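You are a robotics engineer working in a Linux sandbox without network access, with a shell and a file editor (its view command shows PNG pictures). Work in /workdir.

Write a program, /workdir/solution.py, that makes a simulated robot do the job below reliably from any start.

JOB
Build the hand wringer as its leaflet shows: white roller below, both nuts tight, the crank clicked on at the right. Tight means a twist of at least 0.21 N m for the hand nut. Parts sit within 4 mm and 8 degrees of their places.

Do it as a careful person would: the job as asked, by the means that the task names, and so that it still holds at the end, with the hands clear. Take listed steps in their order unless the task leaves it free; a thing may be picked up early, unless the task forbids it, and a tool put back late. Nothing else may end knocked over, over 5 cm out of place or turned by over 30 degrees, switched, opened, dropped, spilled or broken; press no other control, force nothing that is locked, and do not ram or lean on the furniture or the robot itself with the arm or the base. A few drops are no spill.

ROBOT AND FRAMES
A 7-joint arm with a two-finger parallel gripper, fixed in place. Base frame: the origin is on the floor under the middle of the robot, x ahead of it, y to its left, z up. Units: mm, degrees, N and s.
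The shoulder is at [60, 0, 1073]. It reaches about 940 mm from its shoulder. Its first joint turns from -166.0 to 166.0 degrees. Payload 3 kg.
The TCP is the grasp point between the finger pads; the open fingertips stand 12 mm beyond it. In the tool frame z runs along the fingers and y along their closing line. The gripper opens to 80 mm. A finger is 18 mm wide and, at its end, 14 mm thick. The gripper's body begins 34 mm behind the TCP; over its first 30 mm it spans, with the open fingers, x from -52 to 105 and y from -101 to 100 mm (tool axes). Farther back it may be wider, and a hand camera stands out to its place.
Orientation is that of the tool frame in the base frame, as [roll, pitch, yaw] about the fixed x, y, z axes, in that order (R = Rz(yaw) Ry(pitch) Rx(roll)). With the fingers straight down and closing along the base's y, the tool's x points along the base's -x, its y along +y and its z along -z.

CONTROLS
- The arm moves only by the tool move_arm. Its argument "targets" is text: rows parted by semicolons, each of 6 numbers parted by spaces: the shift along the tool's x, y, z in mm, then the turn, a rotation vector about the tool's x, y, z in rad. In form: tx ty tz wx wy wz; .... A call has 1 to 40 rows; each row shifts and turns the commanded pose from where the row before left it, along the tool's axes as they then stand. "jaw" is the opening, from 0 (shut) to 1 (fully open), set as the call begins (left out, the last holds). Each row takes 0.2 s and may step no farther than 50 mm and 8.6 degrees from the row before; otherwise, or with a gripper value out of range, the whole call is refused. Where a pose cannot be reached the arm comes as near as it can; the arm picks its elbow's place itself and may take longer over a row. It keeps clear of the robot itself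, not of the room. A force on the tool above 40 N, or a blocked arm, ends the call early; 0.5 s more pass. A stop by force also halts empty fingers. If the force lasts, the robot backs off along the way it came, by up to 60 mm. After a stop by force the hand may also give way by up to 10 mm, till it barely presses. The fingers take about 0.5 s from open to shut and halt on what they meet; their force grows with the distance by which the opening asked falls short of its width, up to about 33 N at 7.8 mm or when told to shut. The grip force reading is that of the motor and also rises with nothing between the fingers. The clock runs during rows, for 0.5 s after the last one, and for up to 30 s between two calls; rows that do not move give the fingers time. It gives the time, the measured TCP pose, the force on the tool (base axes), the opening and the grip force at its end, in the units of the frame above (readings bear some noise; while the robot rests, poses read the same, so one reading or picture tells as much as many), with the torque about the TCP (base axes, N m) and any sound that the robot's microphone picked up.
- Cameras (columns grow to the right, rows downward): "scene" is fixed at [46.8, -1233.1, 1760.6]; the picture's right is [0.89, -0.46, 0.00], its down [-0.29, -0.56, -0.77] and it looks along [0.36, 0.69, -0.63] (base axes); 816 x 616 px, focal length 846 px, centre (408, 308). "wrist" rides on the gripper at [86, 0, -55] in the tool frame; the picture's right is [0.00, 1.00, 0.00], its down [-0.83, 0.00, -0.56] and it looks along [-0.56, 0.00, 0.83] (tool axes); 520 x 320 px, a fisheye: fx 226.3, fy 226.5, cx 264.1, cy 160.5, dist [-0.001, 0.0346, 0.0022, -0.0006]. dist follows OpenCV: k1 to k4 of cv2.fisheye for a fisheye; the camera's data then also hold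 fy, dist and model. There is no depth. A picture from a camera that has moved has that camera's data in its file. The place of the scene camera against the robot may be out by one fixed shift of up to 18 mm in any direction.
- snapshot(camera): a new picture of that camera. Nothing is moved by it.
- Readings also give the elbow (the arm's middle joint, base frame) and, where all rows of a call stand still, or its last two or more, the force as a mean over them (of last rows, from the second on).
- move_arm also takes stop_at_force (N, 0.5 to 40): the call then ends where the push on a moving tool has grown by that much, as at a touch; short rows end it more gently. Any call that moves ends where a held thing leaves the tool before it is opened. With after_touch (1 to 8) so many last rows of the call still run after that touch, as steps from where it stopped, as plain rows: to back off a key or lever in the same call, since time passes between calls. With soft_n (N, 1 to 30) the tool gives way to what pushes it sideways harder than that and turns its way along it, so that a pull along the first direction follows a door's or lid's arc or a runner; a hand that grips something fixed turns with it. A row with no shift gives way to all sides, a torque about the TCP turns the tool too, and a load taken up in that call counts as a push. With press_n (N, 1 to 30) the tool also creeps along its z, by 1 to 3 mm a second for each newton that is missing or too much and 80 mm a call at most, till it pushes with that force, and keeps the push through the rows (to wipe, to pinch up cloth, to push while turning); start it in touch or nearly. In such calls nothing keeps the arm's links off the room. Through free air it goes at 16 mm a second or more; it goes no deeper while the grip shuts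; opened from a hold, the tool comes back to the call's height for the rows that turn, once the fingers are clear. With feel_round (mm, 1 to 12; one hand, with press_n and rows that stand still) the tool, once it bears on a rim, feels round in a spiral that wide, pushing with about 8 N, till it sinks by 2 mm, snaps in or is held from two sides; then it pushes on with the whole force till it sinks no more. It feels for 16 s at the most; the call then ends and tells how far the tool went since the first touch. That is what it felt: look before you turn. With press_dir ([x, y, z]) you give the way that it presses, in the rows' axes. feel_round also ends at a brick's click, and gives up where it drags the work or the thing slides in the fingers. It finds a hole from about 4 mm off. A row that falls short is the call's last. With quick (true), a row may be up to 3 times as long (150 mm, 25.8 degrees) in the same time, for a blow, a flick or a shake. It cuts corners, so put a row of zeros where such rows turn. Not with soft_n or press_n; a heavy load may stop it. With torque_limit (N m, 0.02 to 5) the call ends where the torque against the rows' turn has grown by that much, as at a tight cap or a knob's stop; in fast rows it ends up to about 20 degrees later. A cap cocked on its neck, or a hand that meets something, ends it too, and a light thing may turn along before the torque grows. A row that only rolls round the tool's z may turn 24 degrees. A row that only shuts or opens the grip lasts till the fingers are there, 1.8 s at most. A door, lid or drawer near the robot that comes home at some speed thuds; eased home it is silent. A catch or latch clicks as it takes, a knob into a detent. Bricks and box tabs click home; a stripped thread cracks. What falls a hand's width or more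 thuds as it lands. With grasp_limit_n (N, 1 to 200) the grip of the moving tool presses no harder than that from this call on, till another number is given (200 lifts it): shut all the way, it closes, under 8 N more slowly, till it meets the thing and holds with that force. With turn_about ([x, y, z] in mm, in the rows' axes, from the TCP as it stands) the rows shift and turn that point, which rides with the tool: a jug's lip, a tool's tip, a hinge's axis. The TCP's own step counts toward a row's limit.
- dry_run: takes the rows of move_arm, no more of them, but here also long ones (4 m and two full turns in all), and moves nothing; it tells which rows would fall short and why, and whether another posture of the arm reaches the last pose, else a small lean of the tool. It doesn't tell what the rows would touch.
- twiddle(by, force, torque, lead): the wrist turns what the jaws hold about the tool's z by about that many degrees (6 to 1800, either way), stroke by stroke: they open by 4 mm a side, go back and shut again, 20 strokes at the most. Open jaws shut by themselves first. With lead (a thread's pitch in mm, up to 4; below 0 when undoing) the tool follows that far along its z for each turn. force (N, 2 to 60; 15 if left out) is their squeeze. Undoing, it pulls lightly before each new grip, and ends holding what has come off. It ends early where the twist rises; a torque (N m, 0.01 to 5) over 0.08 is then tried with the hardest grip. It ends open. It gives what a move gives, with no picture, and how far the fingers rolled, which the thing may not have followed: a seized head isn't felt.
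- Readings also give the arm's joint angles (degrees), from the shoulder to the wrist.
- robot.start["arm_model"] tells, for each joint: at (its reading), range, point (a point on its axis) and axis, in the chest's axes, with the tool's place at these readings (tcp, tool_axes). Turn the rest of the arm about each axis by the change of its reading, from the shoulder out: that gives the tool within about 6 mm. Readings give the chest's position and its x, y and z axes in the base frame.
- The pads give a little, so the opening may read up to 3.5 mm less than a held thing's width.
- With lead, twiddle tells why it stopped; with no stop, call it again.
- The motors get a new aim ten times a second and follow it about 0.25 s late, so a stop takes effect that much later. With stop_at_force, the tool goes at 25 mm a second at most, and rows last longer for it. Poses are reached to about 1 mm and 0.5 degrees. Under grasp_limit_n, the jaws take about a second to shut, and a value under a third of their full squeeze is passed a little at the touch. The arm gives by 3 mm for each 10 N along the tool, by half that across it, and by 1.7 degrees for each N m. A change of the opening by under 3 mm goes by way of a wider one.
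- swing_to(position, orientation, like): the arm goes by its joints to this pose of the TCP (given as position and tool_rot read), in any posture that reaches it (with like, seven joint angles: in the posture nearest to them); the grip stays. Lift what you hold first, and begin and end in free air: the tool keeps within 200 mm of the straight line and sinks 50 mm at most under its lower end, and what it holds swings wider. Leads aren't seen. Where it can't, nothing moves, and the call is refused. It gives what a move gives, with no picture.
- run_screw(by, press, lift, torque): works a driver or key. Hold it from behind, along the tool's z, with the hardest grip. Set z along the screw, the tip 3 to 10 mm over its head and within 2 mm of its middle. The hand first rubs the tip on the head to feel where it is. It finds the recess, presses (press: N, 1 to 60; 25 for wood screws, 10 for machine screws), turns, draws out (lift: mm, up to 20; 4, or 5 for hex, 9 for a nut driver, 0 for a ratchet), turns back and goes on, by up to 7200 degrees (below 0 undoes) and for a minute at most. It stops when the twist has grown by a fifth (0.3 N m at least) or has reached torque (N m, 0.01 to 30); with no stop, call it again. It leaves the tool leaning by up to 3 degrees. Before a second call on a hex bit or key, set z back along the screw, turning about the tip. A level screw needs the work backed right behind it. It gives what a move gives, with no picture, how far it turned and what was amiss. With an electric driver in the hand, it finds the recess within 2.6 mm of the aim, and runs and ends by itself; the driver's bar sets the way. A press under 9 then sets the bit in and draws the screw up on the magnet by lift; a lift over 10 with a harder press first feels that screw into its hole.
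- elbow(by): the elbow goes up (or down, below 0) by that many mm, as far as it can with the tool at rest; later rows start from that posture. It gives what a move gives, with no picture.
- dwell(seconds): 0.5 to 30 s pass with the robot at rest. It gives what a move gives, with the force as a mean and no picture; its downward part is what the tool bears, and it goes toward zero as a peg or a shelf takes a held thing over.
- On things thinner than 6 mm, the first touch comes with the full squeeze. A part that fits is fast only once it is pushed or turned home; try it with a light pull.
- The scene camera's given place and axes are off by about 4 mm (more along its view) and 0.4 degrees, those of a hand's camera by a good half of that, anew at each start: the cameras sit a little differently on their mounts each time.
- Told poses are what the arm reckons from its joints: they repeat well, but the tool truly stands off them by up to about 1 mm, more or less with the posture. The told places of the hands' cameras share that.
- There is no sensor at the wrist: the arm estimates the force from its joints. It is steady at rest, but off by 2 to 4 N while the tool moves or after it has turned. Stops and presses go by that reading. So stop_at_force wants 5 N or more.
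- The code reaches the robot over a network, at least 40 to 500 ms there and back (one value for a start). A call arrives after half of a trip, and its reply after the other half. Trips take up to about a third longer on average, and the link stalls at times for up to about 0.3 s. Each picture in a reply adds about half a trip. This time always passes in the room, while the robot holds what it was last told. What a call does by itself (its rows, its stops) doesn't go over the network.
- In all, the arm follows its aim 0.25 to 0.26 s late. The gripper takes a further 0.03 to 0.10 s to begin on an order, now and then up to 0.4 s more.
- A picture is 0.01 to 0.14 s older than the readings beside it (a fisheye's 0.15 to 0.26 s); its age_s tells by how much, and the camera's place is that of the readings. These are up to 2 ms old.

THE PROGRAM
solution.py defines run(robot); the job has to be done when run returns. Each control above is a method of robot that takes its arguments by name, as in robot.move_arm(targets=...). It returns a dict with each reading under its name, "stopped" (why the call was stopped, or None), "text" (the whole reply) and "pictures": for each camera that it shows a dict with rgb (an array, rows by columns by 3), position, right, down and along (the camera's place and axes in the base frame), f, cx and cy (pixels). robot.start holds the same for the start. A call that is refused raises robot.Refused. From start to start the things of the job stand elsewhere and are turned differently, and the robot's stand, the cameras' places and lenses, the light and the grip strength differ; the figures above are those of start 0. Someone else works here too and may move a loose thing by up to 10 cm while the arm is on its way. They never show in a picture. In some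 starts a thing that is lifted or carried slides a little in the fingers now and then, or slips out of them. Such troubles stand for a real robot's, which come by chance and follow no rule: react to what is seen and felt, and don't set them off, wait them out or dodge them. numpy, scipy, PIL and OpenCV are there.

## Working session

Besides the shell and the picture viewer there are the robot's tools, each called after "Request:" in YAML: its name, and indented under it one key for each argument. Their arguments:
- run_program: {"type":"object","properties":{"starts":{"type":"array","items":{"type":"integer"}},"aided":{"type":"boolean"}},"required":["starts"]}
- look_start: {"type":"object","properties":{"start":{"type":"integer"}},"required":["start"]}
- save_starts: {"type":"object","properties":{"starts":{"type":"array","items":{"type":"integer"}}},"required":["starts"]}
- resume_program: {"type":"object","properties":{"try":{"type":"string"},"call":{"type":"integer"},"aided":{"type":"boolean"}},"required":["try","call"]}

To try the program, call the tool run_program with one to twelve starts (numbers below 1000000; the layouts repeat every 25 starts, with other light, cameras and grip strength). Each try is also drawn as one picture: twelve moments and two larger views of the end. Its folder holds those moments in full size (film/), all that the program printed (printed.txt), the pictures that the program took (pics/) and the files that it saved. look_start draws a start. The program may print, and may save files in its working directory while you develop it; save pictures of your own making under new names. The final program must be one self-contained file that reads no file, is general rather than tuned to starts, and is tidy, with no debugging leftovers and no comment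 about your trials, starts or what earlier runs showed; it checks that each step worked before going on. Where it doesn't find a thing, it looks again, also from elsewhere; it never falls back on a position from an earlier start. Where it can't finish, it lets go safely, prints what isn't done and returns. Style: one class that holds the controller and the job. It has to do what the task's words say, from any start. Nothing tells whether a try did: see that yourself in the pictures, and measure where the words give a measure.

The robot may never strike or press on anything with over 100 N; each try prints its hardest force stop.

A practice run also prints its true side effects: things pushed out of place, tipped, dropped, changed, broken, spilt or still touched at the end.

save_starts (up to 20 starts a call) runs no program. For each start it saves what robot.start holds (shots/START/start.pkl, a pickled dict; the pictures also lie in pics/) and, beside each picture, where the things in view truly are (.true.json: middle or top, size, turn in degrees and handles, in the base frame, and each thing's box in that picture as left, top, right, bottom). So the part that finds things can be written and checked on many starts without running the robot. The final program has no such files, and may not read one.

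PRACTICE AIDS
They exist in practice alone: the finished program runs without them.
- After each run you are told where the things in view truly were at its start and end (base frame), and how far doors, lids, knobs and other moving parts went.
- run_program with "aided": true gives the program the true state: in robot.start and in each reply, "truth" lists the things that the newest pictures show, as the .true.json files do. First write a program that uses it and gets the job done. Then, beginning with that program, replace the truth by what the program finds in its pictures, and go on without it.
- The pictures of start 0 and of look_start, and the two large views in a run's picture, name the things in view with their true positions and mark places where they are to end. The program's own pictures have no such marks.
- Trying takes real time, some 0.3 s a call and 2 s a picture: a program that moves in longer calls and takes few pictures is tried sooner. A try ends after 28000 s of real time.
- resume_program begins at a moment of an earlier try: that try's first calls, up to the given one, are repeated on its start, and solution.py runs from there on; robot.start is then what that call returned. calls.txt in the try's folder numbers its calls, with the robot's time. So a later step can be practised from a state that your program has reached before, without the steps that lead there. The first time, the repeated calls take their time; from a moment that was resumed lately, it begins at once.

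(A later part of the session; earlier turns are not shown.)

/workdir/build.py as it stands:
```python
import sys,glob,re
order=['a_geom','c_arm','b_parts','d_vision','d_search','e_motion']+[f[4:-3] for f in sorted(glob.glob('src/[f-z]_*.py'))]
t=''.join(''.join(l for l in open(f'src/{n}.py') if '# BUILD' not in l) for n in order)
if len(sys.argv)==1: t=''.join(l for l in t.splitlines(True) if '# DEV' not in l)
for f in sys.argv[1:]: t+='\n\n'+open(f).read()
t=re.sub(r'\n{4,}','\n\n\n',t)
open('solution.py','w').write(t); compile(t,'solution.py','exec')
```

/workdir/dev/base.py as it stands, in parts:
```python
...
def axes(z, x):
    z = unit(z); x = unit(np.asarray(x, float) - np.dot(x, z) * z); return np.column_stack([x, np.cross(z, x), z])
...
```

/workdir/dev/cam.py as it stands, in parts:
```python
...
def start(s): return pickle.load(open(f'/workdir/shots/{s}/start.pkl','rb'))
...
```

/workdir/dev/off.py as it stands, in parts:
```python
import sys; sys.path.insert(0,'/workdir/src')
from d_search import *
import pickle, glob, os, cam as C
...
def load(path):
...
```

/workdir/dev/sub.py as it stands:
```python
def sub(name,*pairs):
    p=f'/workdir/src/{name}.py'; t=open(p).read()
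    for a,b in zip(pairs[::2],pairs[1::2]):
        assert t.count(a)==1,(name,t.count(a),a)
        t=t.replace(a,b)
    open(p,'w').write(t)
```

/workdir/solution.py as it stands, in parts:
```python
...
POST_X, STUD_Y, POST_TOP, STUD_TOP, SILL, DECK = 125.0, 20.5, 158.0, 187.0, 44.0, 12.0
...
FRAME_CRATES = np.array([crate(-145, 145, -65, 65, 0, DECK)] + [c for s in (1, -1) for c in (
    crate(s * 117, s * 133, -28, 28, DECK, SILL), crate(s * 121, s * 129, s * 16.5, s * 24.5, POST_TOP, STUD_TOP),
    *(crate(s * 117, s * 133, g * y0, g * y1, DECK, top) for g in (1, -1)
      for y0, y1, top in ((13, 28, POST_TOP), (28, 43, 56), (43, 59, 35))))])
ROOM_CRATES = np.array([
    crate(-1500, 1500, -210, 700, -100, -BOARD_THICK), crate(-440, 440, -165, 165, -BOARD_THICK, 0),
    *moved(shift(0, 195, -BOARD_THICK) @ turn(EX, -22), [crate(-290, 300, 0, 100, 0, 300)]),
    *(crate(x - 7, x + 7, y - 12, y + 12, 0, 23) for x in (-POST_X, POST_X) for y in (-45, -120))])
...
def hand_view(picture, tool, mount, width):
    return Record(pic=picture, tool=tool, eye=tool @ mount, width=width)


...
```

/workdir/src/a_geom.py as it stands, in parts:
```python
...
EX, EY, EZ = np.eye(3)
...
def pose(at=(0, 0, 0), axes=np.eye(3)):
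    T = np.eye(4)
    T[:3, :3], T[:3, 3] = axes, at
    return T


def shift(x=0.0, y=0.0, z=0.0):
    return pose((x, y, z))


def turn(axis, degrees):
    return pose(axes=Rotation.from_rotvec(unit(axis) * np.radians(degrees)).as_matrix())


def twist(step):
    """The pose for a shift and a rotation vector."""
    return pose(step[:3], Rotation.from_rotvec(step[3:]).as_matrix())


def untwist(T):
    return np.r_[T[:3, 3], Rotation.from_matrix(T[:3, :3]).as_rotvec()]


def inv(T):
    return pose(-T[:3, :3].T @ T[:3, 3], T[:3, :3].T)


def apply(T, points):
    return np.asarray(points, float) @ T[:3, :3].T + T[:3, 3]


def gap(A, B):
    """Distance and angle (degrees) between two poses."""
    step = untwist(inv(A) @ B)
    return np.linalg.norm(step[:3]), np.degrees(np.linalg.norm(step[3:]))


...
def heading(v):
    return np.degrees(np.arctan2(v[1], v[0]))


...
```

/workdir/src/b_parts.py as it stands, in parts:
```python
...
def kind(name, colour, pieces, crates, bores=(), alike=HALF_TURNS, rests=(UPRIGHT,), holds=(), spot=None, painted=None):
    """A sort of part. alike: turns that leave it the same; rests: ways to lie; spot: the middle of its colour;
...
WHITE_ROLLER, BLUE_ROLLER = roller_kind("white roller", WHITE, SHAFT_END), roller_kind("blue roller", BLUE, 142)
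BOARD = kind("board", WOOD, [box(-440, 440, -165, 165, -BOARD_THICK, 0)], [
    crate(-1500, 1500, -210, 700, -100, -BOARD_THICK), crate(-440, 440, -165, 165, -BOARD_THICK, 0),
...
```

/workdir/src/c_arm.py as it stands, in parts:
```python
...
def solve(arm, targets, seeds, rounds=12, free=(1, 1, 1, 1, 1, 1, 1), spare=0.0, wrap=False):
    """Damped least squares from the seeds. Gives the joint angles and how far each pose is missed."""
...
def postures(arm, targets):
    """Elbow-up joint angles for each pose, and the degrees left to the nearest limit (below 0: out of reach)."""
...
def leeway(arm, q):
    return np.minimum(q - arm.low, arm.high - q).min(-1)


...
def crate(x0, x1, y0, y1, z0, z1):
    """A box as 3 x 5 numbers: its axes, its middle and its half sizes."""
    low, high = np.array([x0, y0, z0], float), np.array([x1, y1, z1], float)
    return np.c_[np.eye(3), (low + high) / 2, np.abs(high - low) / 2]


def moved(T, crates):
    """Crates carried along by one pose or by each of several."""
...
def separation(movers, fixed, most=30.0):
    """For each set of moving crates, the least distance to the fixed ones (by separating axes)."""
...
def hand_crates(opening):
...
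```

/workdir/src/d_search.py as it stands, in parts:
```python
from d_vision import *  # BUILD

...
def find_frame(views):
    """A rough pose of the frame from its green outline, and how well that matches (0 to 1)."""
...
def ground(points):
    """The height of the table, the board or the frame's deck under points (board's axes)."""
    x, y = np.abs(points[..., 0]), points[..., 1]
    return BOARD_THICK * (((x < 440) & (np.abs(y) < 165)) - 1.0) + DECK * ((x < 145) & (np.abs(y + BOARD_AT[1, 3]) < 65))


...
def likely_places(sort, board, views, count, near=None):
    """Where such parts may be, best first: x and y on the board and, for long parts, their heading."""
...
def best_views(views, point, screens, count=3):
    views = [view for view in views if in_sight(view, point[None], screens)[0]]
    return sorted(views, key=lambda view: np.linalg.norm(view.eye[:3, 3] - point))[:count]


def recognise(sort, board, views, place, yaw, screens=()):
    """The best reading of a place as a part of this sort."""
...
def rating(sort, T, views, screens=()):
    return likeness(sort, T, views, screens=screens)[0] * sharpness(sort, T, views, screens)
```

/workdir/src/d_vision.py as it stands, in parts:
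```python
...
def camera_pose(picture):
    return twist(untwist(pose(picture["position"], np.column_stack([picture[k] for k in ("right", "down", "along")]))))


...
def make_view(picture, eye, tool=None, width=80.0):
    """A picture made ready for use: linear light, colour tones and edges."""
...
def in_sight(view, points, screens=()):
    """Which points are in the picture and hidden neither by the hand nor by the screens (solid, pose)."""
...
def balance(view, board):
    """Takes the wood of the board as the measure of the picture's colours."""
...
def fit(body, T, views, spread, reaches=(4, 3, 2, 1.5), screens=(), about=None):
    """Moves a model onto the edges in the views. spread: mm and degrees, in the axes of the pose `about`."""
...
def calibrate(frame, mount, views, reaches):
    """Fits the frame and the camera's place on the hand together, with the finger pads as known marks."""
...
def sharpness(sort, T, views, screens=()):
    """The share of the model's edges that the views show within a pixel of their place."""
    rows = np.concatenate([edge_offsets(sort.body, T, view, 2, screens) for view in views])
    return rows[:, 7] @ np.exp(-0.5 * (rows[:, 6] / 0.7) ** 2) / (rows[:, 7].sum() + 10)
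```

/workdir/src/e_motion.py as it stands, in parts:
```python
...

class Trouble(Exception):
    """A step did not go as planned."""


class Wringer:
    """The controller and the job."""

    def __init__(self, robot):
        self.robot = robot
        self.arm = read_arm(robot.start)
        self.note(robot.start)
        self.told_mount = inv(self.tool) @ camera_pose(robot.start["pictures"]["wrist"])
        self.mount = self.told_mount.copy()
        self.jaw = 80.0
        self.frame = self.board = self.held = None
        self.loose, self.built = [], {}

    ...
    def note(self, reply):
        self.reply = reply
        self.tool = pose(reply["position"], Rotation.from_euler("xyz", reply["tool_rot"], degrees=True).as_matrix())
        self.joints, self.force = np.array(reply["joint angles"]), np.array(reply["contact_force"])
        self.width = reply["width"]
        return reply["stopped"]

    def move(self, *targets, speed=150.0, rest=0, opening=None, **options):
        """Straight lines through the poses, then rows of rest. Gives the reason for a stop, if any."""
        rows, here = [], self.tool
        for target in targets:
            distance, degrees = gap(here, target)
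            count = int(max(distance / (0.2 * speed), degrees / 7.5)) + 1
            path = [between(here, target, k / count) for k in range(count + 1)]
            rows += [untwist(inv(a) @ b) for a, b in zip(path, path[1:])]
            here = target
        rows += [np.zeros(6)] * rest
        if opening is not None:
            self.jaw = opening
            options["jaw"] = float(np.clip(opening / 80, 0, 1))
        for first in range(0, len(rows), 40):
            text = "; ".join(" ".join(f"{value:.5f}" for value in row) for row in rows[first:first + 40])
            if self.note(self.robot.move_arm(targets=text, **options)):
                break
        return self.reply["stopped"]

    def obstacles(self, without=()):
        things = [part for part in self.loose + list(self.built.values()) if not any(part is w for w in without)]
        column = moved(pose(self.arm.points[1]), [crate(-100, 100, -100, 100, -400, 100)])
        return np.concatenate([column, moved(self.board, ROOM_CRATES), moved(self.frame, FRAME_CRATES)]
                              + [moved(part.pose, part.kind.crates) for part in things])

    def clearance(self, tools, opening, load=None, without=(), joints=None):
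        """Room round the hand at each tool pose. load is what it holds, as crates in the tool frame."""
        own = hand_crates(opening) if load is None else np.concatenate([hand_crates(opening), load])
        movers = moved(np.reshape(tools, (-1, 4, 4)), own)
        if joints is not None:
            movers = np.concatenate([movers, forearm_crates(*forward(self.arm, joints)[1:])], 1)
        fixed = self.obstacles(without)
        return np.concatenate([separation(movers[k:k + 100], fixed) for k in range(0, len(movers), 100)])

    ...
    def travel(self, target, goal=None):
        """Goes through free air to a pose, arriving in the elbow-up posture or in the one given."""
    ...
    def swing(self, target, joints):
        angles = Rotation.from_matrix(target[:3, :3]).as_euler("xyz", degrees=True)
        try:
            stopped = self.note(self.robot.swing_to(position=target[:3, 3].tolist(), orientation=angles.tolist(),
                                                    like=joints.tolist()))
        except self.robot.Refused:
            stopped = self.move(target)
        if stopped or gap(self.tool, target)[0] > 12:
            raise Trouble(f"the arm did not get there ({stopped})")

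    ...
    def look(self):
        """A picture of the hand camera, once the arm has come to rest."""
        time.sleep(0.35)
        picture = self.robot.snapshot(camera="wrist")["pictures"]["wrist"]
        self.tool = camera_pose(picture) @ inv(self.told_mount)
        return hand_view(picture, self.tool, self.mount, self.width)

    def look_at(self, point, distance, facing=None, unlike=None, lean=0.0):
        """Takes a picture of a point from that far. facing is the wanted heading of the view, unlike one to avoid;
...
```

```bash
cd /workdir/dev && python - <<'EOF'
from sub import sub
sub('e_motion','from d_vision import *','from d_search import *',
'''        self.note(robot.start)
''','''        self.note(robot.start)
        self.aim = self.tool
''',
'''        self.jaw = 80.0
        self.frame = self.board = self.held = None
''','''        self.frame = self.board = self.wood = self.held = None
''',
'''        rows, here = [], self.tool
''','''        rows, here = [], self.aim
''',
'''            self.jaw = opening
''','',
'''                break
        return self.reply["stopped"]

    def obstacles(self, without=()):
        things = [part for part in self.loose + list(self.built.values()) if not any(part is w for w in without)]
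        column = moved(pose(self.arm.points[1]), [crate(-100, 100, -100, 100, -400, 100)])
        return np.concatenate([column, moved(self.board, ROOM_CRATES), moved(self.frame, FRAME_CRATES)]
                              + [moved(part.pose, part.kind.crates) for part in things])

    def clearance(self, tools, opening, load=None, without=(), joints=None):
''','''                break
        self.settle(here)
        return self.reply["stopped"]

    def settle(self, aim):
        """Keeps track of the commanded pose, and notices when the held part is gone."""
        distance, degrees = gap(aim, self.tool)
        self.aim = aim if distance < 1.3 and degrees < 0.7 and not self.reply["stopped"] else self.tool
        if self.held and self.width < self.held.width - 5:
            self.held = None
            raise Lost("a part slipped out of the fingers")

    def parts(self, without=None):
        return [part for part in self.loose + list(self.built.values()) if part is not without]

    def obstacles(self, without=None, floor=True):
        column = moved(pose(self.arm.points[1]), [crate(-100, 100, -100, 100, -400, 100)])
        return np.concatenate([column, moved(self.board, BOARD.crates[0 if floor else 2:]), moved(self.frame, FRAME.crates)]
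                              + [moved(part.pose, part.kind.crates) for part in self.parts(without)])

    def clearance(self, tools, opening, load=None, without=None, joints=None, floor=True):
''',
'fixed = self.obstacles(without)','fixed = self.obstacles(without, floor)',
'''class Wringer:''','''class Lost(Trouble):
    """The held part has fallen."""


class Wringer:''',
'''                                                    like=joints.tolist()))
''','''                                                    like=joints.tolist()))
            self.settle(target)
''',
'''        return hand_view(picture, self.tool, self.mount, self.width)
''','''        view = make_view(picture, self.tool @ self.mount, self.tool, self.width)
        view.index = KEEP(picture, view)  # DEV
        if self.wood is not None:
            view.wood[1:] = self.wood[1:]
            balance(view, self.board).wood[1:] = self.wood[1:]
        return view
''')
sub('b_parts','''BOARD = kind(''','''

def step(name, sort, seat, entry, slack=1.0, on=()):
    """A part's seat in the frame's axes. It meets the work `entry` above its seat (along the seat's z), may be let go
    up to `slack` above it, and needs the steps named in `on`."""
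    return Record(name=name, kind=sort, seat=seat, entry=entry, slack=slack)


def pair(name, sort, level, top, slack=1.0, aside=0.0):
    return [step(f"{side} {name}", sort, shift(s * POST_X, s * aside, level), top - level, slack)
            for s, side in zip(SIDES, ("left", "right"))]


UPPER, PADS = SILL + BLOCK_HIGH, SILL + 2 * BLOCK_HIGH
LEAFLET = [
    step("drain pan", PAN, shift(z=DECK), 5),
    *pair("lower block", BLOCK, SILL, POST_TOP, 134 - SILL),
    step("white roller", WHITE_ROLLER, shift(z=SILL + AXLE_HIGH), 17),
    *pair("upper block", BLOCK, UPPER, POST_TOP, 134 - UPPER),
    step("blue roller", BLUE_ROLLER, shift(z=UPPER + AXLE_HIGH), 17),
    *pair("pressure pad", PAD, PADS, POST_TOP, 19),
    *pair("buffer", BUFFER, PADS + PAD_THICK, POST_TOP, 5),
    step("top beam", BEAM, shift(z=POST_TOP), STUD_TOP - POST_TOP),
    *pair("hand nut", NUT, POST_TOP + BEAM_THICK, STUD_TOP, aside=STUD_Y),
    step("crank", CRANK, shift(SHAFT_END - 14, 0, SILL + AXLE_HIGH) @ turn(EY, 90), 14)]

BOARD = kind(''')
EOF
cd /workdir && cat > src/f_find.py <<'EOF'

    def screens(self, near, without=None):
        """The solids that may hide something at this point."""
        things = [(FRAME.body, self.frame)] + [
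            (part.kind.body, part.pose) for part in self.parts(without)
            if np.linalg.norm(part.pose[:3, 3] - near) < 70 + part.kind.size[0] / 2]
        return things + ([(self.held.kind.body, self.tool @ self.held.in_hand)] if self.held else [])

    def find_workplace(self):
        """Finds the frame, first roughly, then by its edges, which also tells how the hand camera sits."""
        scene = self.robot.start["pictures"]["scene"]
        views = [make_view(scene, camera_pose(scene))]
        home, shoulder = self.tool, pose(self.arm.points[1])
        for sweep in (0, 40, -40, 80, -80, None):
            frame, match = find_frame(views[-1:])
            if match > 0.55:
                self.place_frame(shift(z=30) @ frame)
                views.append(self.look_at(self.frame[:3, 3], 430, heading(self.frame[:3, 1]), lean=20))
                frame, match = find_frame(views[-2:])
                if match > 0.6:
                    break
            if sweep is None:
                raise Trouble("the frame is nowhere to be seen")
            target = shoulder @ turn(EZ, sweep - heading(home[:3, 3] - shoulder[:3, 3])) @ inv(shoulder) @ shift(z=100) @ home
            self.swing(target @ turn(EY, 30), postures(self.arm, target @ turn(EY, 30))[0][0])
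            views.append(self.look())
        self.place_frame(frame)
        self.place_frame(fit(FRAME.body, self.frame, views[-1:], (10, 10, 10, 0.01, 0.01, 5), (8, 6, 4, 3, 2)))
        LOG("rough frame", frame, match, self.frame)  # DEV
        ahead, views = heading(self.frame[:3, 1]), views[-1:]
        for s, side, lean in ((-1, 75, 0), (-1, -75, 0), (1, -75, 24), (1, 75, 0)):
            views.append(self.look_at(apply(self.frame, (s * POST_X, 0, 150)), 175, ahead + side, lean=lean))
        frame, self.mount = calibrate(self.frame, self.told_mount, views, (12, 10, 8, 6, 4, 3, 2, 1.5))
        self.place_frame(frame)
        for view in views:
            view.eye = view.tool @ self.mount
        self.wood = balance(views[0], self.board).wood
        LOG("frame", self.frame, "mount", inv(self.told_mount) @ self.mount, sharpness(FRAME, self.frame, views), self.wood)  # DEV
        if sharpness(FRAME, self.frame, views) < 0.45:
            raise Trouble("the frame does not look as it should")
        return views[0]

    def place_frame(self, frame):
        away = np.dot(frame[:3, 1], frame[:3, 3] - self.arm.points[1]) > 0
        self.frame = frame if away else frame @ turn(EZ, 180)
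        self.board = self.frame @ BOARD_AT

    def missing(self, sort):
        known = self.parts() + ([self.held] if self.held else [])
        return sum(step.kind is sort for step in LEAFLET) - sum(part.kind is sort for part in known)

    def collect(self, sort, views, near=None):
        """Adds the parts of a sort that the views show and that are not known yet."""
        def free(point, others):
            return not others or separation(moved(pose(point), [[crate(-1, 1, -1, 1, -1, 1)]]), np.concatenate(
                [moved(part.pose, part.kind.crates) for part in others]))[0] > 0

        found, wanted = [], self.missing(sort)
        for place, yaw in likely_places(sort, self.board, views, 6 if sort.size[0] > 150 else 20, near) if wanted else ():
            point = apply(self.board, np.r_[place, ground(place) + 8])
            if free(point, self.parts()):
                found.append(recognise(sort, self.board, views, place, yaw, self.screens(point)))
                if yaw is None and sum(part.score > 0.3 for part in found) > wanted:
                    break
        LOG("collect", sort.name, wanted, np.array([part.score for part in found]))  # DEV
        for part in sorted(found, key=lambda part: -part.score):
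            if self.missing(sort) and part.score > 0.2 and free(apply(part.pose, sort.spot), self.parts()):
                self.loose.append(part)
                SEEN("found", part, best_views(views, part.pose[:3, 3], (), 2))  # DEV

    def survey(self, views=(), twist_by=0):
        """Looks the whole board over for the loose parts."""
        views = list(views)
        for x, y, side in ((330, 5, 30), (400, -15, -40), (0, -85, 0), (-300, -95, 40), (-400, -35, -30), (-340, 115, 0)):
            views.append(self.look_at(apply(self.board, (x, y, 10)), 270, heading(self.board[:3, 1]) + side + twist_by, lean=24))
        self.board = fit(BOARD.body, self.board, views, (2, 2, 0.01, 0.01, 0.01, 0.5))
        self.loose = []
        for sort in (BLUE_ROLLER, WHITE_ROLLER, PAN, BUFFER, CRANK, BLOCK, PAD, NUT, BEAM):
            self.collect(sort, views)

    def refit(self, part, views):
        """Corrects a lying part's pose from new views and rates it."""
        spread = (4, 4, 3, 6, 6, 8) if part.tipped else (4, 4, 0.7, 0.3, 0.3, 8)
        screens = self.screens(part.pose[:3, 3], part)
        part.pose = fit(part.kind.body, part.pose, views, spread, (5, 3, 2, 1.5), screens)
        part.score = rating(part.kind, part.pose, views[-1:], screens)
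        SEEN("refit", part, views)  # DEV
        return part.score

    def review(self, view, point):
        """Checks the loose parts round a point against a new view, and looks for those that have been moved."""
        gone = []
        for part in self.loose:
            screens = self.screens(part.pose[:3, 3], part)
            core = apply(part.pose, part.kind.core)
            if np.linalg.norm(core - point, axis=1).min() < 120 and in_sight(view, core, screens).mean() > 0.8:
                if self.refit(Record(**vars(part)), [view], ) < 0.0:
                    gone.append(part)
        return gone
EOF
cat > dev/harness.py <<'EOF'
import pickle, os, io, json, traceback
np.set_printoptions(suppress=True, linewidth=220, precision=2)
_D = Record(log=None, pics=[], seen=[], calls=0, w=None, truth=None, t0=time.process_time())
_KINDS = {k.name: k for k in (FRAME, PAN, BLOCK, PAD, BUFFER, BEAM, NUT, CRANK, WHITE_ROLLER, BLUE_ROLLER, BOARD)}
def _f(a):
    if isinstance(a, np.ndarray) and a.shape == (4, 4): a = np.r_[a[:3, 3], Rotation.from_matrix(a[:3, :3]).as_euler('xyz', degrees=True)]
    if isinstance(a, np.ndarray): return '[' + ' '.join('%.2f' % x if abs(x) < 10 else '%.1f' % x for x in a.ravel()) + ']'
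    if isinstance(a, (float, np.floating)): return '%.2f' % a
    return str(a)
def LOG(*a):
    _D.log.write(' '.join(_f(x) for x in a) + '\n'); _D.log.flush()
def KEEP(picture, view):
    _D.pics.append(dict(pic=picture, tool=view.tool, width=view.width, call=_D.calls)); return len(_D.pics) - 1
def SEEN(what, part, views, T=None):
    T = part.pose if T is None else T
    _D.seen.append((what, part.kind.name, T, [getattr(v, 'index', -1) for v in views]))
    LOG(' #%d' % (len(_D.seen) - 1), what, part.kind.name, inv(_D.w.frame) @ T, 'score', getattr(part, 'score', 0), 'pics', _D.seen[-1][3])
def TRUTH(*names):
    for t in _D.truth or ():
        p = apply(inv(_D.w.frame), t['centre'])
        if any(n in t['name'] for n in names) and abs(p[0]) < 220 and abs(p[1]) < 70: LOG('  truth', t['name'], p, t['tilt'], t['foot_top_z'])
class _Robot:
    def __init__(s, r): s.r, s.start, s.Refused = r, r.start, r.Refused
    def __getattr__(s, n):
        def call(**k):
            try: r = getattr(s.r, n)(**k)
            except s.Refused as e:
                _D.calls += 1; LOG('   c%d' % _D.calls, n, 'REFUSED', e); raise
            _D.calls += 1
            if n == 'snapshot': _D.truth = r.get('truth')
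            if 'position' in r:
                F = _D.w.frame if _D.w is not None and _D.w.frame is not None else np.eye(4)
                extra = {a: b for a, b in r.items() if a not in ('position', 'tool_rot', 'contact_force', 'ft_torque', 'width', 'grip_force', 'joint angles', 'elbow', 'chest position', 'chest axes', 'time_s', 'text', 'truth', 'pictures', "joints allow a turn about the tool's z of") and b}
                known = tuple(r) + ('Moved', 'Done')
                text = ' / '.join(l for l in r['text'].splitlines() if l.strip() and not l.startswith(known))
                LOG('   c%d' % _D.calls, 't%.0f' % r['time_s'], n[:5], ' '.join('%s=%s' % (a, _f(b)) for a, b in k.items() if a not in ('targets', 'position', 'orientation', 'like')), apply(inv(F), r['position']), 'F', np.array(r['contact_force']) @ F[:3, :3], 'w', r['width'], extra or '', text)
            return r
        return call
class _P(pickle.Pickler):
    def persistent_id(s, o): return o.name if isinstance(o, Record) and hasattr(o, 'sketch') else None
class _U(pickle.Unpickler):
    def persistent_load(s, n): return _KINDS[n]
def MARK(name):
    LOG('== MARK', name, 'call', _D.calls, 'cpu %.0f' % (time.process_time() - _D.t0))
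    with open('state_%d.pkl' % _D.calls, 'wb') as f: _P(f).dump({k: v for k, v in vars(_D.w).items() if k not in ('robot', 'reply')})
def run(robot):
    _D.log = open('log.txt', 'w'); robot = _Robot(robot)
    try:
        if robot.start.get('time_s', 1) > 0:
            path = open('/workdir/resume.txt').read().strip()
            w = _D.w = Wringer.__new__(Wringer); vars(w).update(_U(open(path, 'rb')).load()); w.robot = robot
            _D.calls = int(path.split('_')[-1][:-4]); w.reply = dict(stopped=None, text='')
        else: w = _D.w = Wringer(robot)
        (globals().get('EXPERIMENT') or Wringer.work)(w)
    except Exception:
        LOG(traceback.format_exc()); print('CRASH', traceback.format_exc()[-300:])
    finally:
        pickle.dump(dict(pics=_D.pics, seen=_D.seen, mount=_D.w.mount, frame=_D.w.frame, board=_D.w.board, wood=_D.w.wood), open('seen.pkl', 'wb'))
EOF
head -20 runs/007_start0/calls.txt | cut -c1-200
```

```text
1 2.6 s swing_to
2 4.2 s swing_to
3 4.6 s snapshot
4 7.8 s swing_to
5 8.2 s snapshot
6 12.5 s swing_to
7 12.9 s snapshot
8 15.3 s swing_to
9 15.7 s snapshot
10 19.8 s swing_to
11 20.2 s snapshot
12 22.2 s swing_to
13 22.6 s snapshot
14 24.8 s swing_to
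15 25.2 s snapshot
16 27.3 s swing_to
17 29.1 s swing_to
18 29.5 s snapshot
19 31.7 s swing_to
20 32.1 s snapshot
```

```bash
cd /workdir && python - <<'EOF'
t=open('src/f_find.py').read()
t=t[:t.index('    def refit(')]+'''    def refit(self, part, views):
        """A new reading of a lying part, starting from where it was."""
        spread = (4, 4, 2, 4, 4, 8) if part.tipped else (4, 4, 0.7, 0.3, 0.3, 8)
        screens = self.screens(part.pose[:3, 3], part)
        T = fit(part.kind.body, part.pose, views, spread, (5, 3, 2, 1.5), screens)
        return Record(kind=part.kind, pose=T, tipped=part.tipped, score=rating(part.kind, T, views, screens))

    def review(self, view, point):
        """Checks the loose parts round a point against a new view, and looks for those that are no longer there."""
        for part in list(self.loose):
            core = apply(part.pose, part.kind.core)
            shown = in_sight(view, core, self.screens(part.pose[:3, 3], part)).mean()
            if np.linalg.norm(core - point, axis=1).min() > 120 or shown < (0.5 if part.kind.size[0] > 150 else 0.8):
                continue
            now = self.refit(part, [view])
            if now.score < 0.16:
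                SEEN("gone", now, [view])  # DEV
                self.forget(part)
                self.collect(part.kind, [view], (part.pose[:3, 3], 160))
            elif gap(now.pose, part.pose)[0] > 4:
                SEEN("shifted", now, [view])  # DEV
                part.pose = now.pose

    def forget(self, part):
        self.loose = [other for other in self.loose if other is not part]
        self.last_seen[part.kind.name] = part.pose[:3, 3]

    def lying(self, sort):
        """The loose parts of a sort. If none is known, looks where one was last seen and then everywhere."""
        for attempt in range(4):
            parts = [part for part in self.loose if part.kind is sort]
            if parts:
                return parts
            if sort.name in self.last_seen:
                self.look_round(sort, self.last_seen.pop(sort.name))
            elif attempt < 3:
                self.survey(twist_by=(-60, 60, 110)[attempt])
        raise Trouble(f"no {sort.name} is to be found")

    def look_round(self, sort, point):
        point = np.r_[point[:2], self.board[2, 3]]
        first = self.look_at(point, 290, lean=24)
        self.collect(sort, [first, self.look_at(point, 290, unlike=heading(-first.tool[:3, 0]), lean=12)])
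'''
open('src/f_find.py','w').write(t)
EOF
cd dev && python - <<'EOF'
from sub import sub
sub('e_motion','self.loose, self.built = [], {}','self.loose, self.built, self.last_seen = [], {}, {}')
sub('b_parts','''    return Record(name=name, colour''','''    palm = moved(np.array([grip.tool for grip in holds]).reshape(-1, 4, 4), hand_crates(80)[8:])
    holds = [grip for grip, room in zip(holds, separation(palm, np.array(crates))) if room > 2]
    return Record(name=name, colour''')
EOF
cd .. && cat > src/g_grip.py <<'EOF'

    # ------------------------------------------------------------ gripping

    def strain(self, tools, before, opening, without, load=None):
        """The cost of going straight from the poses `before` to the tool poses; infinite where it cannot be done."""
        cost = np.full(len(tools), np.inf)
        floor = separation(moved(tools, hand_crates(opening)), moved(self.board, BOARD.crates[:2]))
        i = np.flatnonzero(floor > 0.4)
        if len(i):
            joints, spare = postures(self.arm, tools[i])
            i, joints, spare = i[spare > 3], joints[spare > 3], spare[spare > 3]
        if len(i):
            earlier, miss = solve(self.arm, before[i], joints)
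            spare = np.minimum(spare, np.where(miss < 0.5, leeway(self.arm, earlier), 0))
            room = np.min([self.clearance(T, opening, without=without, joints=q, floor=False)
                           for T, q in ((tools[i], joints), ((tools[i] + before[i]) / 2, None), (before[i], earlier))], 0)
            cost[i] = np.where((spare > 3) & (room > 0.8), 5 * np.maximum(0, 7 - room) + 1.5 * np.maximum(0, 15 - spare)
                               + np.maximum(0, 15 - joints[:, 5]).clip(0, 30), np.inf)
        return cost

    def choose_grip(self, part, ends, ways, fitting):
        """The best grip that both takes the part where it lies and leaves it at one of the end poses.
        ways: the shift from an end pose back to where its last stretch begins."""
        options = []
        for grip in part.kind.grips:
            square = part.pose @ grip.tool
            if square[2, 2] < -0.45 and (grip.fitting or not fitting):
                for roll, play in itertools.product((0, -8, 8, -16, 16), (18, 8)):
                    tool = square @ turn(EX, roll) if roll else square
                    options.append(Record(grip=grip, tool=tool, roll=roll, opening=min(80, grip.width + play), strain=None))
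        if not options:
            return None
        slant = lambda tools: 0.4 * np.degrees(np.arccos(np.clip(-tools[..., 2, 2], -1, 1)))
        ends = np.array([end @ same for end in ends for same in part.kind.alike])
        leaving = ends @ np.array([option.grip.tool for option in options])[:, None]
        base = np.array([o.grip.cost + 2.5 * abs(o.roll) + 12 * (o.opening < o.grip.width + 10) + slant(o.tool) for o in options])
        base = base[:, None] + np.where(leaving[..., 2, 2] < -0.3, slant(leaving), np.inf)
        best, known = Record(cost=np.inf), {}
        order = np.argsort(base.min(1), kind="stable")
        for first in range(0, len(order), 60):
            batch = [k for k in order[first:first + 60] if base[k].min() < best.cost - 10]
            for opening in {options[k].opening for k in batch}:
                some = [options[k] for k in batch if options[k].opening == opening]
                tools = np.array([option.tool for option in some])
                for option, strain in zip(some, self.strain(tools, tools @ shift(z=-HOVER), opening, part)):
                    option.strain = strain
            pairs = {(k, e): (options[k].grip.width, *np.round(leaving[k, e, :3].ravel() + 1e-4, 2))
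                     for k in batch for e in np.flatnonzero(base[k] + options[k].strain < best.cost)}
            for width in {key[0] for key in pairs.values() if key not in known}:
                new = {key: leaving[pair] for pair, key in pairs.items() if key not in known and key[0] == width}
                tools = np.array(list(new.values()))
                known.update(zip(new, self.strain(tools, pose(ways) @ tools, width + 8, part)))
            for (k, e), key in pairs.items():
                cost = base[k, e] + options[k].strain + known[key]
                if cost < best.cost:
                    best = Record(**vars(options[k]), cost=cost, end=ends[e])
        return best if best.cost < np.inf else None

    def plan(self, part, step):
        """How to take a part: straight to its seat if one grip can do that, otherwise to a handy place first."""
        seat = self.frame @ step.seat
        plan = self.choose_grip(part, [seat @ shift(z=step.slack)], seat[:3, 2] * (step.entry - step.slack + 12), True)
        if plan:
            plan.seat = inv(self.frame) @ pose(-step.slack * seat[:3, 2]) @ plan.end
            return plan
        for rest in part.kind.rests:
            for spot in self.free_spots(part)[:3]:
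                lowest = apply(rest, part.kind.body.corners)[:, 2].min()
                ends = [self.board @ shift(*spot, -lowest) @ turn(EZ, yaw) @ rest for yaw in range(0, 360, 30)]
                plan = self.choose_grip(part, ends, 40 * EZ, False)
                if plan:
                    plan.seat = None
                    return plan
        raise Trouble(f"the {part.kind.name} cannot be gripped where it lies")

    def free_spots(self, part):
        """Places on the board with room for the hand all round, best first."""
        spots = np.mgrid[-380:381:40, -120:121:40].reshape(2, -1).T
        marks = np.array([self.board @ shift(*spot) for spot in spots])
        room = separation(moved(marks, [crate(-1, 1, -1, 1, 0, 150)]), self.obstacles(part, floor=False), 110)
        reach = np.linalg.norm((marks[:, :3, 3] - self.arm.points[1])[:, :2], axis=1)
        way = np.linalg.norm(marks[:, :3, 3] - part.pose[:3, 3], axis=1)
        order = np.argsort(0.25 * np.abs(reach - 540) + 0.04 * way - room)
        return spots[order[room[order] > part.kind.size[:2].max() / 2 + 12]]

    def grip_pose(self, part, plan):
        return part.pose @ plan.grip.tool @ turn(EX, plan.roll)

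    def close_in(self, step):
        """Brings the open hand over a part of the wanted sort, seen closely from two sides."""
        for _ in range(6):
            seat = apply(self.frame, step.seat[:3, 3])
            part = min(self.lying(step.kind), key=lambda p: np.linalg.norm(p.pose[:3, 3] - seat) - 400 * abs(p.pose[2, 2]))
            middle, plan = apply(part.pose, part.kind.middle), self.plan(part, step)
            still_there = lambda: any(part is other for other in self.loose)
            if self.width < 78:
                self.move(rest=1, opening=80)
            distance = 150 + 0.3 * part.kind.size[0]
            views = [self.look_at(middle, distance, unlike=heading(-plan.tool[:3, 0]), lean=12)]
            self.review(views[0], middle)
            for _ in range(3):
                if not still_there():
                    break
                if gap(plan.tool, self.grip_pose(part, plan))[0] > 3:
                    plan = self.plan(part, step)
                self.move(rest=1, opening=plan.opening)
                self.travel(plan.tool @ shift(z=-HOVER))
                views.append(self.look())
                self.review(views[-1], middle)
                if not still_there():
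                    break
                self.read_anew(part, views)
                distance, degrees = gap(plan.tool, self.grip_pose(part, plan))
                LOG("plan", plan.cost, "grip", plan.grip.tool, "roll", plan.roll, "open", plan.opening, "direct", plan.seat is not None, "change", distance, degrees)  # DEV
                if distance < 4 and degrees < 6:
                    return part, plan
                plan = self.plan(part, step)
        raise Trouble(f"the {step.kind.name} does not stay where it is seen")

    def read_anew(self, part, views):
        """Takes the better of two readings: the old pose refitted, or a fresh search of the place."""
        on_board = inv(self.board) @ part.pose
        kept = self.refit(part, views)
        fresh = recognise(part.kind, self.board, views, apply(on_board, part.kind.spot)[:2],
                          heading(on_board[:3, 0]) if part.kind.size[0] > 150 else None, self.screens(part.pose[:3, 3], part))
        SEEN("kept", kept, views)  # DEV
        if fresh.score > 1.1 * kept.score:
            fresh.pose = min((fresh.pose @ same for same in part.kind.alike), key=lambda T: gap(T, part.pose)[1])
            SEEN("fresh", fresh, views)  # DEV
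            kept = fresh
        vars(part).update(vars(kept))

    def pick_up(self, part, plan):
        target = self.grip_pose(part, plan)
        if self.move(target, stop_at_force=10, speed=50) and gap(self.tool, target)[0] > 3:
            self.move(self.tool @ shift(z=-HOVER))
            raise Trouble(f"the fingers met something on their way to the {part.kind.name}")
        self.move(rest=3, opening=0)
        if not -4.5 < self.width - plan.grip.width < 1.5:
            self.move(rest=2, opening=plan.opening)
            self.move(self.aim @ shift(z=-HOVER))
            raise Trouble(f"the fingers did not close square on the {part.kind.name}")
        x, _, z, _, pitch, _ = untwist(turn(EX, plan.roll) @ inv(self.tool) @ target @ turn(EX, -plan.roll))
        self.forget(part)
        self.held = Record(kind=part.kind, width=self.width, in_hand=twist([x, 0, z, 0, pitch, 0]) @ inv(plan.grip.tool))
        self.move(shift(z=35) @ self.aim @ shift(z=-10), speed=100)
        self.check_hold(self.look())

    def check_hold(self, view):
        """Reads from a view how the held part sits between the fingers."""
        held, sort = self.held, self.held.kind
        T = fit(sort.body, self.tool @ held.in_hand, [view], (2, 0.2, 1, 0.3, 3, 0.3), (5, 3, 2, 1.5), about=self.tool)
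        held.score = rating(sort, T, [view])
        SEEN("held", held, [view], T)  # DEV
        LOG("   slide", inv(self.tool) @ T @ inv(held.in_hand))  # DEV
        held.in_hand = inv(self.tool) @ T

    def let_go(self, play=10.0, away=None):
        """Opens the fingers and draws the hand back. Gives the part where it was left."""
        held, self.held = self.held, None
        part = Record(kind=held.kind, pose=self.tool @ held.in_hand, score=0.3, tipped=False)
        self.move(rest=3, opening=held.width + play)
        self.move(self.aim @ shift(z=-HOVER) if away is None else pose(away) @ self.aim, speed=120)
        return part

    def set_down(self, place):
        self.travel(shift(z=40) @ place @ inv(self.held.in_hand))
        self.check_hold(self.look())
        tool = place @ inv(self.held.in_hand)
        self.move(shift(z=8) @ tool)
        self.move(shift(z=-0.5) @ tool, stop_at_force=7, speed=15)
        self.loose.append(self.let_go(16))

    def fetch(self, step):
        """Ends with a part for the step in the hand. Gives its seat, turned to suit the grip."""
        for _ in range(4):
            part, plan = self.close_in(step)
            self.pick_up(part, plan)
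            if plan.seat is not None:
                return plan.seat
            self.set_down(plan.end)
        raise Trouble(f"the {step.kind.name} does not come to lie the right way")
EOF
cat > src/h_build.py <<'EOF'

    # ------------------------------------------------------------ building

    def over(self, step, seat, height):
        """The tool pose that has the held part this far above its seat."""
        return self.frame @ pose(height * step.seat[:3, 2]) @ seat @ inv(self.held.in_hand)

    def offset(self, step, seat):
        """Where the held part is, in the axes of its seat."""
        middle = self.held.kind.middle
        return (apply(inv(self.frame) @ self.tool @ self.held.in_hand, middle) - apply(seat, middle)) @ step.seat[:3, :3]

    def check_frame(self, view):
        screens = self.screens(self.tool[:3, 3])[1:] + [(part.kind.body, part.pose) for part in self.built.values()]
        frame = fit(FRAME.body, self.frame, [view], (1.5, 1.5, 0.5, 0.02, 0.02, 0.2), (4, 3, 2, 1.5), screens, self.frame)
        SEEN("frame", Record(kind=FRAME, pose=frame, score=sharpness(FRAME, frame, [view], screens)), [view])  # DEV
        for part in self.built.values():
            part.pose = frame @ inv(self.frame) @ part.pose
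        self.frame = frame

    def line_up(self, step, seat):
        self.travel(self.over(step, seat, step.entry + 12))
        view = self.look()
        self.check_hold(view)
        self.check_frame(view)
        self.move(self.over(step, seat, step.entry + 10), self.over(step, seat, step.entry + 4), speed=50)

    def lower_in(self, step, seat):
        self.line_up(step, seat)
        MARK("lined")  # DEV
        stopped = self.move(self.over(step, seat, step.slack - 1), stop_at_force=7, speed=15)
        LOG("offset", self.offset(step, seat))  # DEV
        if stopped and self.offset(step, seat)[2] > step.slack + 2:
            self.move(rest=10, press_n=8, feel_round=3, press_dir=list(-(self.frame @ step.seat)[:3, 2] @ self.tool[:3, :3]))
            LOG("offset", self.offset(step, seat))  # DEV
        part = self.let_go(away=EZ * (step.entry - step.slack + 30))
        part.pose = self.frame @ step.seat
        self.built[step.name] = part
        view = self.look()
        SEEN("built", part, [view])  # DEV
        TRUTH(step.kind.name.split()[-1])  # DEV

    def work(self):
        if self.wood is None:
            self.survey([self.find_workplace()])
        for step in LEAFLET[:12]:
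            if step.name not in self.built:
                MARK(step.name)  # DEV
                self.lower_in(step, self.fetch(step))
        MARK("end")  # DEV
EOF
sed -i 's/^class Trouble(Exception):/HOVER = 45.0\n\n\nclass Trouble(Exception):/' src/e_motion.py
python build.py dev/harness.py && python -c "import solution"
```

```text
(no output)
```

Request:
run_program:
  starts: [1,2,17]
  aided: true

```text
start 1: the program ran to its end; ended at 40 s after 23 calls; force stops 0; side effects: none; picture: runs/008_start1/film.png
truly, at the start (base frame, mm): drain pan middle [379.0, 571.0, 751.0], turned -128.0 degrees; bearing block middle [13.0, 486.0, 750.0], turned 89.0 degrees; bearing block middle [76.0, 416.0, 762.0], turned -4.0 degrees; bearing block middle [206.0, 602.0, 762.0], turned -38.0 degrees; bearing block middle [118.0, 487.0, 762.0], turned -59.0 degrees; pressure pad middle [81.0, 567.0, 743.0], turned -95.0 degrees; buffer middle [52.0, 517.0, 740.0], turned 148.0 degrees; pressure pad middle [143.0, 309.0, 750.0], turned 146.0 degrees; buffer middle [184.0, 389.0, 752.0], turned 56.0 degrees; drive roller middle [422.0, 220.0, 765.0], turned 45.0 degrees; top roller middle [360.0, 176.0, 765.0], turned 45.0 degrees; top beam middle [782.0, 30.0, 749.0], turned -153.0 degrees; hand nut middle [701.0, 210.0, 750.0], turned -68.0 degrees; hand nut middle [680.0, 96.0, 750.0], turned -86.0 degrees; crank middle [582.0, 15.0, 771.0], turned -103.0 degrees
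truly, at the end (base frame, mm): drain pan middle [379.0, 571.0, 751.0], turned -128.0 degrees; bearing block middle [13.0, 486.0, 750.0], turned 89.0 degrees; bearing block middle [76.0, 416.0, 762.0], turned -4.0 degrees; bearing block middle [206.0, 602.0, 762.0], turned -38.0 degrees; bearing block middle [118.0, 487.0, 762.0], turned -59.0 degrees; pressure pad middle [81.0, 567.0, 743.0], turned -95.0 degrees; buffer middle [52.0, 517.0, 740.0], turned 148.0 degrees; pressure pad middle [143.0, 309.0, 750.0], turned 146.0 degrees; buffer middle [184.0, 389.0, 752.0], turned 56.0 degrees; drive roller middle [422.0, 220.0, 765.0], turned 45.0 degrees; top roller middle [360.0, 176.0, 765.0], turned 45.0 degrees; top beam middle [782.0, 30.0, 749.0], turned -153.0 degrees; hand nut middle [701.0, 210.0, 750.0], turned -68.0 degrees; hand nut middle [680.0, 96.0, 750.0], turned -86.0 degrees; crank middle [582.0, 15.0, 771.0], turned -103.0 degrees; wringer frame middle [505.0, 321.0, 835.0], turned -45.0 degrees
CRASH part.kind.middle), self.plan(part, step)
                                                       ~~~~~~~~~^^^^^^^^^^^^
  File "solution.py", line 1170, in plan
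    raise Trouble(f"the {part.kind.name} cannot be gripped where it lies")
<run_path>.Trouble: the drain pan cannot be gripped where it lies

start 2: the program ran to its end; ended at 103 s after 37 calls; force stops 1, the hardest at 46 N; side effects: wr pan is still touched; picture: runs/008_start2/film.png
truly, at the start (base frame, mm): drain pan middle [368.0, 581.0, 752.0], turned -48.0 degrees; bearing block middle [306.0, 416.0, 762.0], turned -47.0 degrees; bearing block middle [518.0, 453.0, 762.0], turned 138.0 degrees; bearing block middle [264.0, 508.0, 762.0], turned 70.0 degrees; bearing block middle [399.0, 431.0, 762.0], turned -28.0 degrees; pressure pad middle [112.0, 405.0, 748.0], turned -161.0 degrees; buffer middle [257.0, 441.0, 752.0], turned -45.0 degrees; pressure pad middle [214.0, 395.0, 755.0], turned -133.0 degrees; buffer middle [197.0, 349.0, 752.0], turned -48.0 degrees; drive roller middle [528.0, 185.0, 765.0], turned 45.0 degrees; top roller middle [466.0, 141.0, 765.0], turned 45.0 degrees; top beam middle [848.0, -87.0, 749.0], turned -133.0 degrees; hand nut middle [827.0, 136.0, 750.0], turned 138.0 degrees; hand nut middle [844.0, 73.0, 750.0], turned -131.0 degrees; crank middle [728.0, -26.0, 771.0], turned -170.0 degrees
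truly, at the end (base frame, mm): drain pan middle [606.0, 299.0, 817.0], turned 135.0 degrees; bearing block middle [306.0, 417.0, 762.0], turned -47.0 degrees; bearing block middle [263.0, 509.0, 762.0], turned 70.0 degrees; bearing block middle [399.0, 432.0, 762.0], turned -28.0 degrees; pressure pad middle [112.0, 405.0, 748.0], turned -161.0 degrees; buffer middle [256.0, 441.0, 752.0], turned -45.0 degrees; pressure pad middle [214.0, 396.0, 755.0], turned -133.0 degrees; buffer middle [196.0, 350.0, 752.0], turned -47.0 degrees; drive roller middle [528.0, 185.0, 765.0], turned 45.0 degrees; top roller middle [466.0, 141.0, 765.0], turned 45.0 degrees; top beam middle [848.0, -87.0, 749.0], turned -133.0 degrees; hand nut middle [826.0, 137.0, 750.0], turned 139.0 degrees; hand nut middle [843.0, 73.0, 750.0], turned -131.0 degrees; crank middle [728.0, -25.0, 771.0], turned -170.0 degrees; wringer frame middle [610.0, 288.0, 835.0], turned -45.0 degrees; wringer board middle [551.0, 226.0, 747.0], turned -45.0 degrees
CRASH ^^^^^^^^^^^^^^^^^^^^
  File "solution.py", line 933, in swing
    raise Trouble(f"the arm did not get there ({stopped})")
<run_path>.Trouble: the arm did not get there (the force on the tool passed its limit at 46 N (the readings are from after the stop); the commanded pose is now the measured one)

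start 17: the program ran to its end; ended at 509 s after 293 calls; force stops 0; side effects: wr beam is still touched; picture: runs/008_start17/film.png
truly, at the start (base frame, mm): drain pan middle [380.0, 584.0, 752.0], turned -139.0 degrees; bearing block middle [308.0, 415.0, 762.0], turned 86.0 degrees; bearing block middle [206.0, 531.0, 750.0], turned 161.0 degrees; bearing block middle [547.0, 658.0, 750.0], turned -180.0 degrees; bearing block middle [423.0, 399.0, 762.0], turned -114.0 degrees; pressure pad middle [395.0, 334.0, 755.0], turned 154.0 degrees; buffer middle [351.0, 368.0, 752.0], turned 32.0 degrees; pressure pad middle [276.0, 493.0, 755.0], turned 9.0 degrees; buffer middle [333.0, 326.0, 740.0], turned 99.0 degrees; drive roller middle [599.0, 255.0, 765.0], turned 45.0 degrees; top roller middle [537.0, 211.0, 765.0], turned 45.0 degrees; top beam middle [918.0, 37.0, 749.0], turned -139.0 degrees; hand nut middle [801.0, 185.0, 750.0], turned 110.0 degrees; hand nut middle [876.0, 132.0, 750.0], turned 42.0 degrees; crank middle [751.0, 52.0, 771.0], turned -148.0 degrees
truly, at the end (base frame, mm): drain pan middle [682.0, 357.0, 766.0], turned -45.0 degrees; bearing block middle [593.0, 445.0, 848.0], turned -45.0 degrees; bearing block middle [770.0, 268.0, 848.0], turned 135.0 degrees; bearing block middle [770.0, 268.0, 807.0], turned 135.0 degrees; bearing block middle [593.0, 445.0, 807.0], turned 135.0 degrees; pressure pad middle [594.0, 445.0, 881.0], turned -45.0 degrees; buffer middle [594.0, 446.0, 890.0], turned -135.0 degrees; pressure pad middle [770.0, 268.0, 881.0], turned -45.0 degrees; buffer middle [770.0, 268.0, 890.0], turned -65.0 degrees; drive roller middle [692.0, 347.0, 820.0], turned 45.0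 degrees; top roller middle [681.0, 357.0, 861.0], turned 45.0 degrees; top beam middle [870.0, 104.0, 1083.0], turned -148.0 degrees; hand nut middle [801.0, 185.0, 750.0], turned 110.0 degrees; hand nut middle [876.0, 132.0, 750.0], turned 42.0 degrees; crank middle [751.0, 52.0, 771.0], turned -148.0 degrees; wringer frame middle [682.0, 356.0, 835.0], turned -45.0 degrees
CRASH e forward(self.arm, joints)[0][0], joints)
    ~~~~~~~~~~^^^^^^^^^^^^^^^^^^^^^^^^^^^^^^^^^^^^^^^^^^^^^^^^^^^^^^^^^^^^^^^^^^^^^^^^^^^^^^^^^^^^^^^^
  File "solution.py", line 933, in swing
    raise Trouble(f"the arm did not get there ({stopped})")
<run_path>.Trouble: the arm did not get there (None)
```

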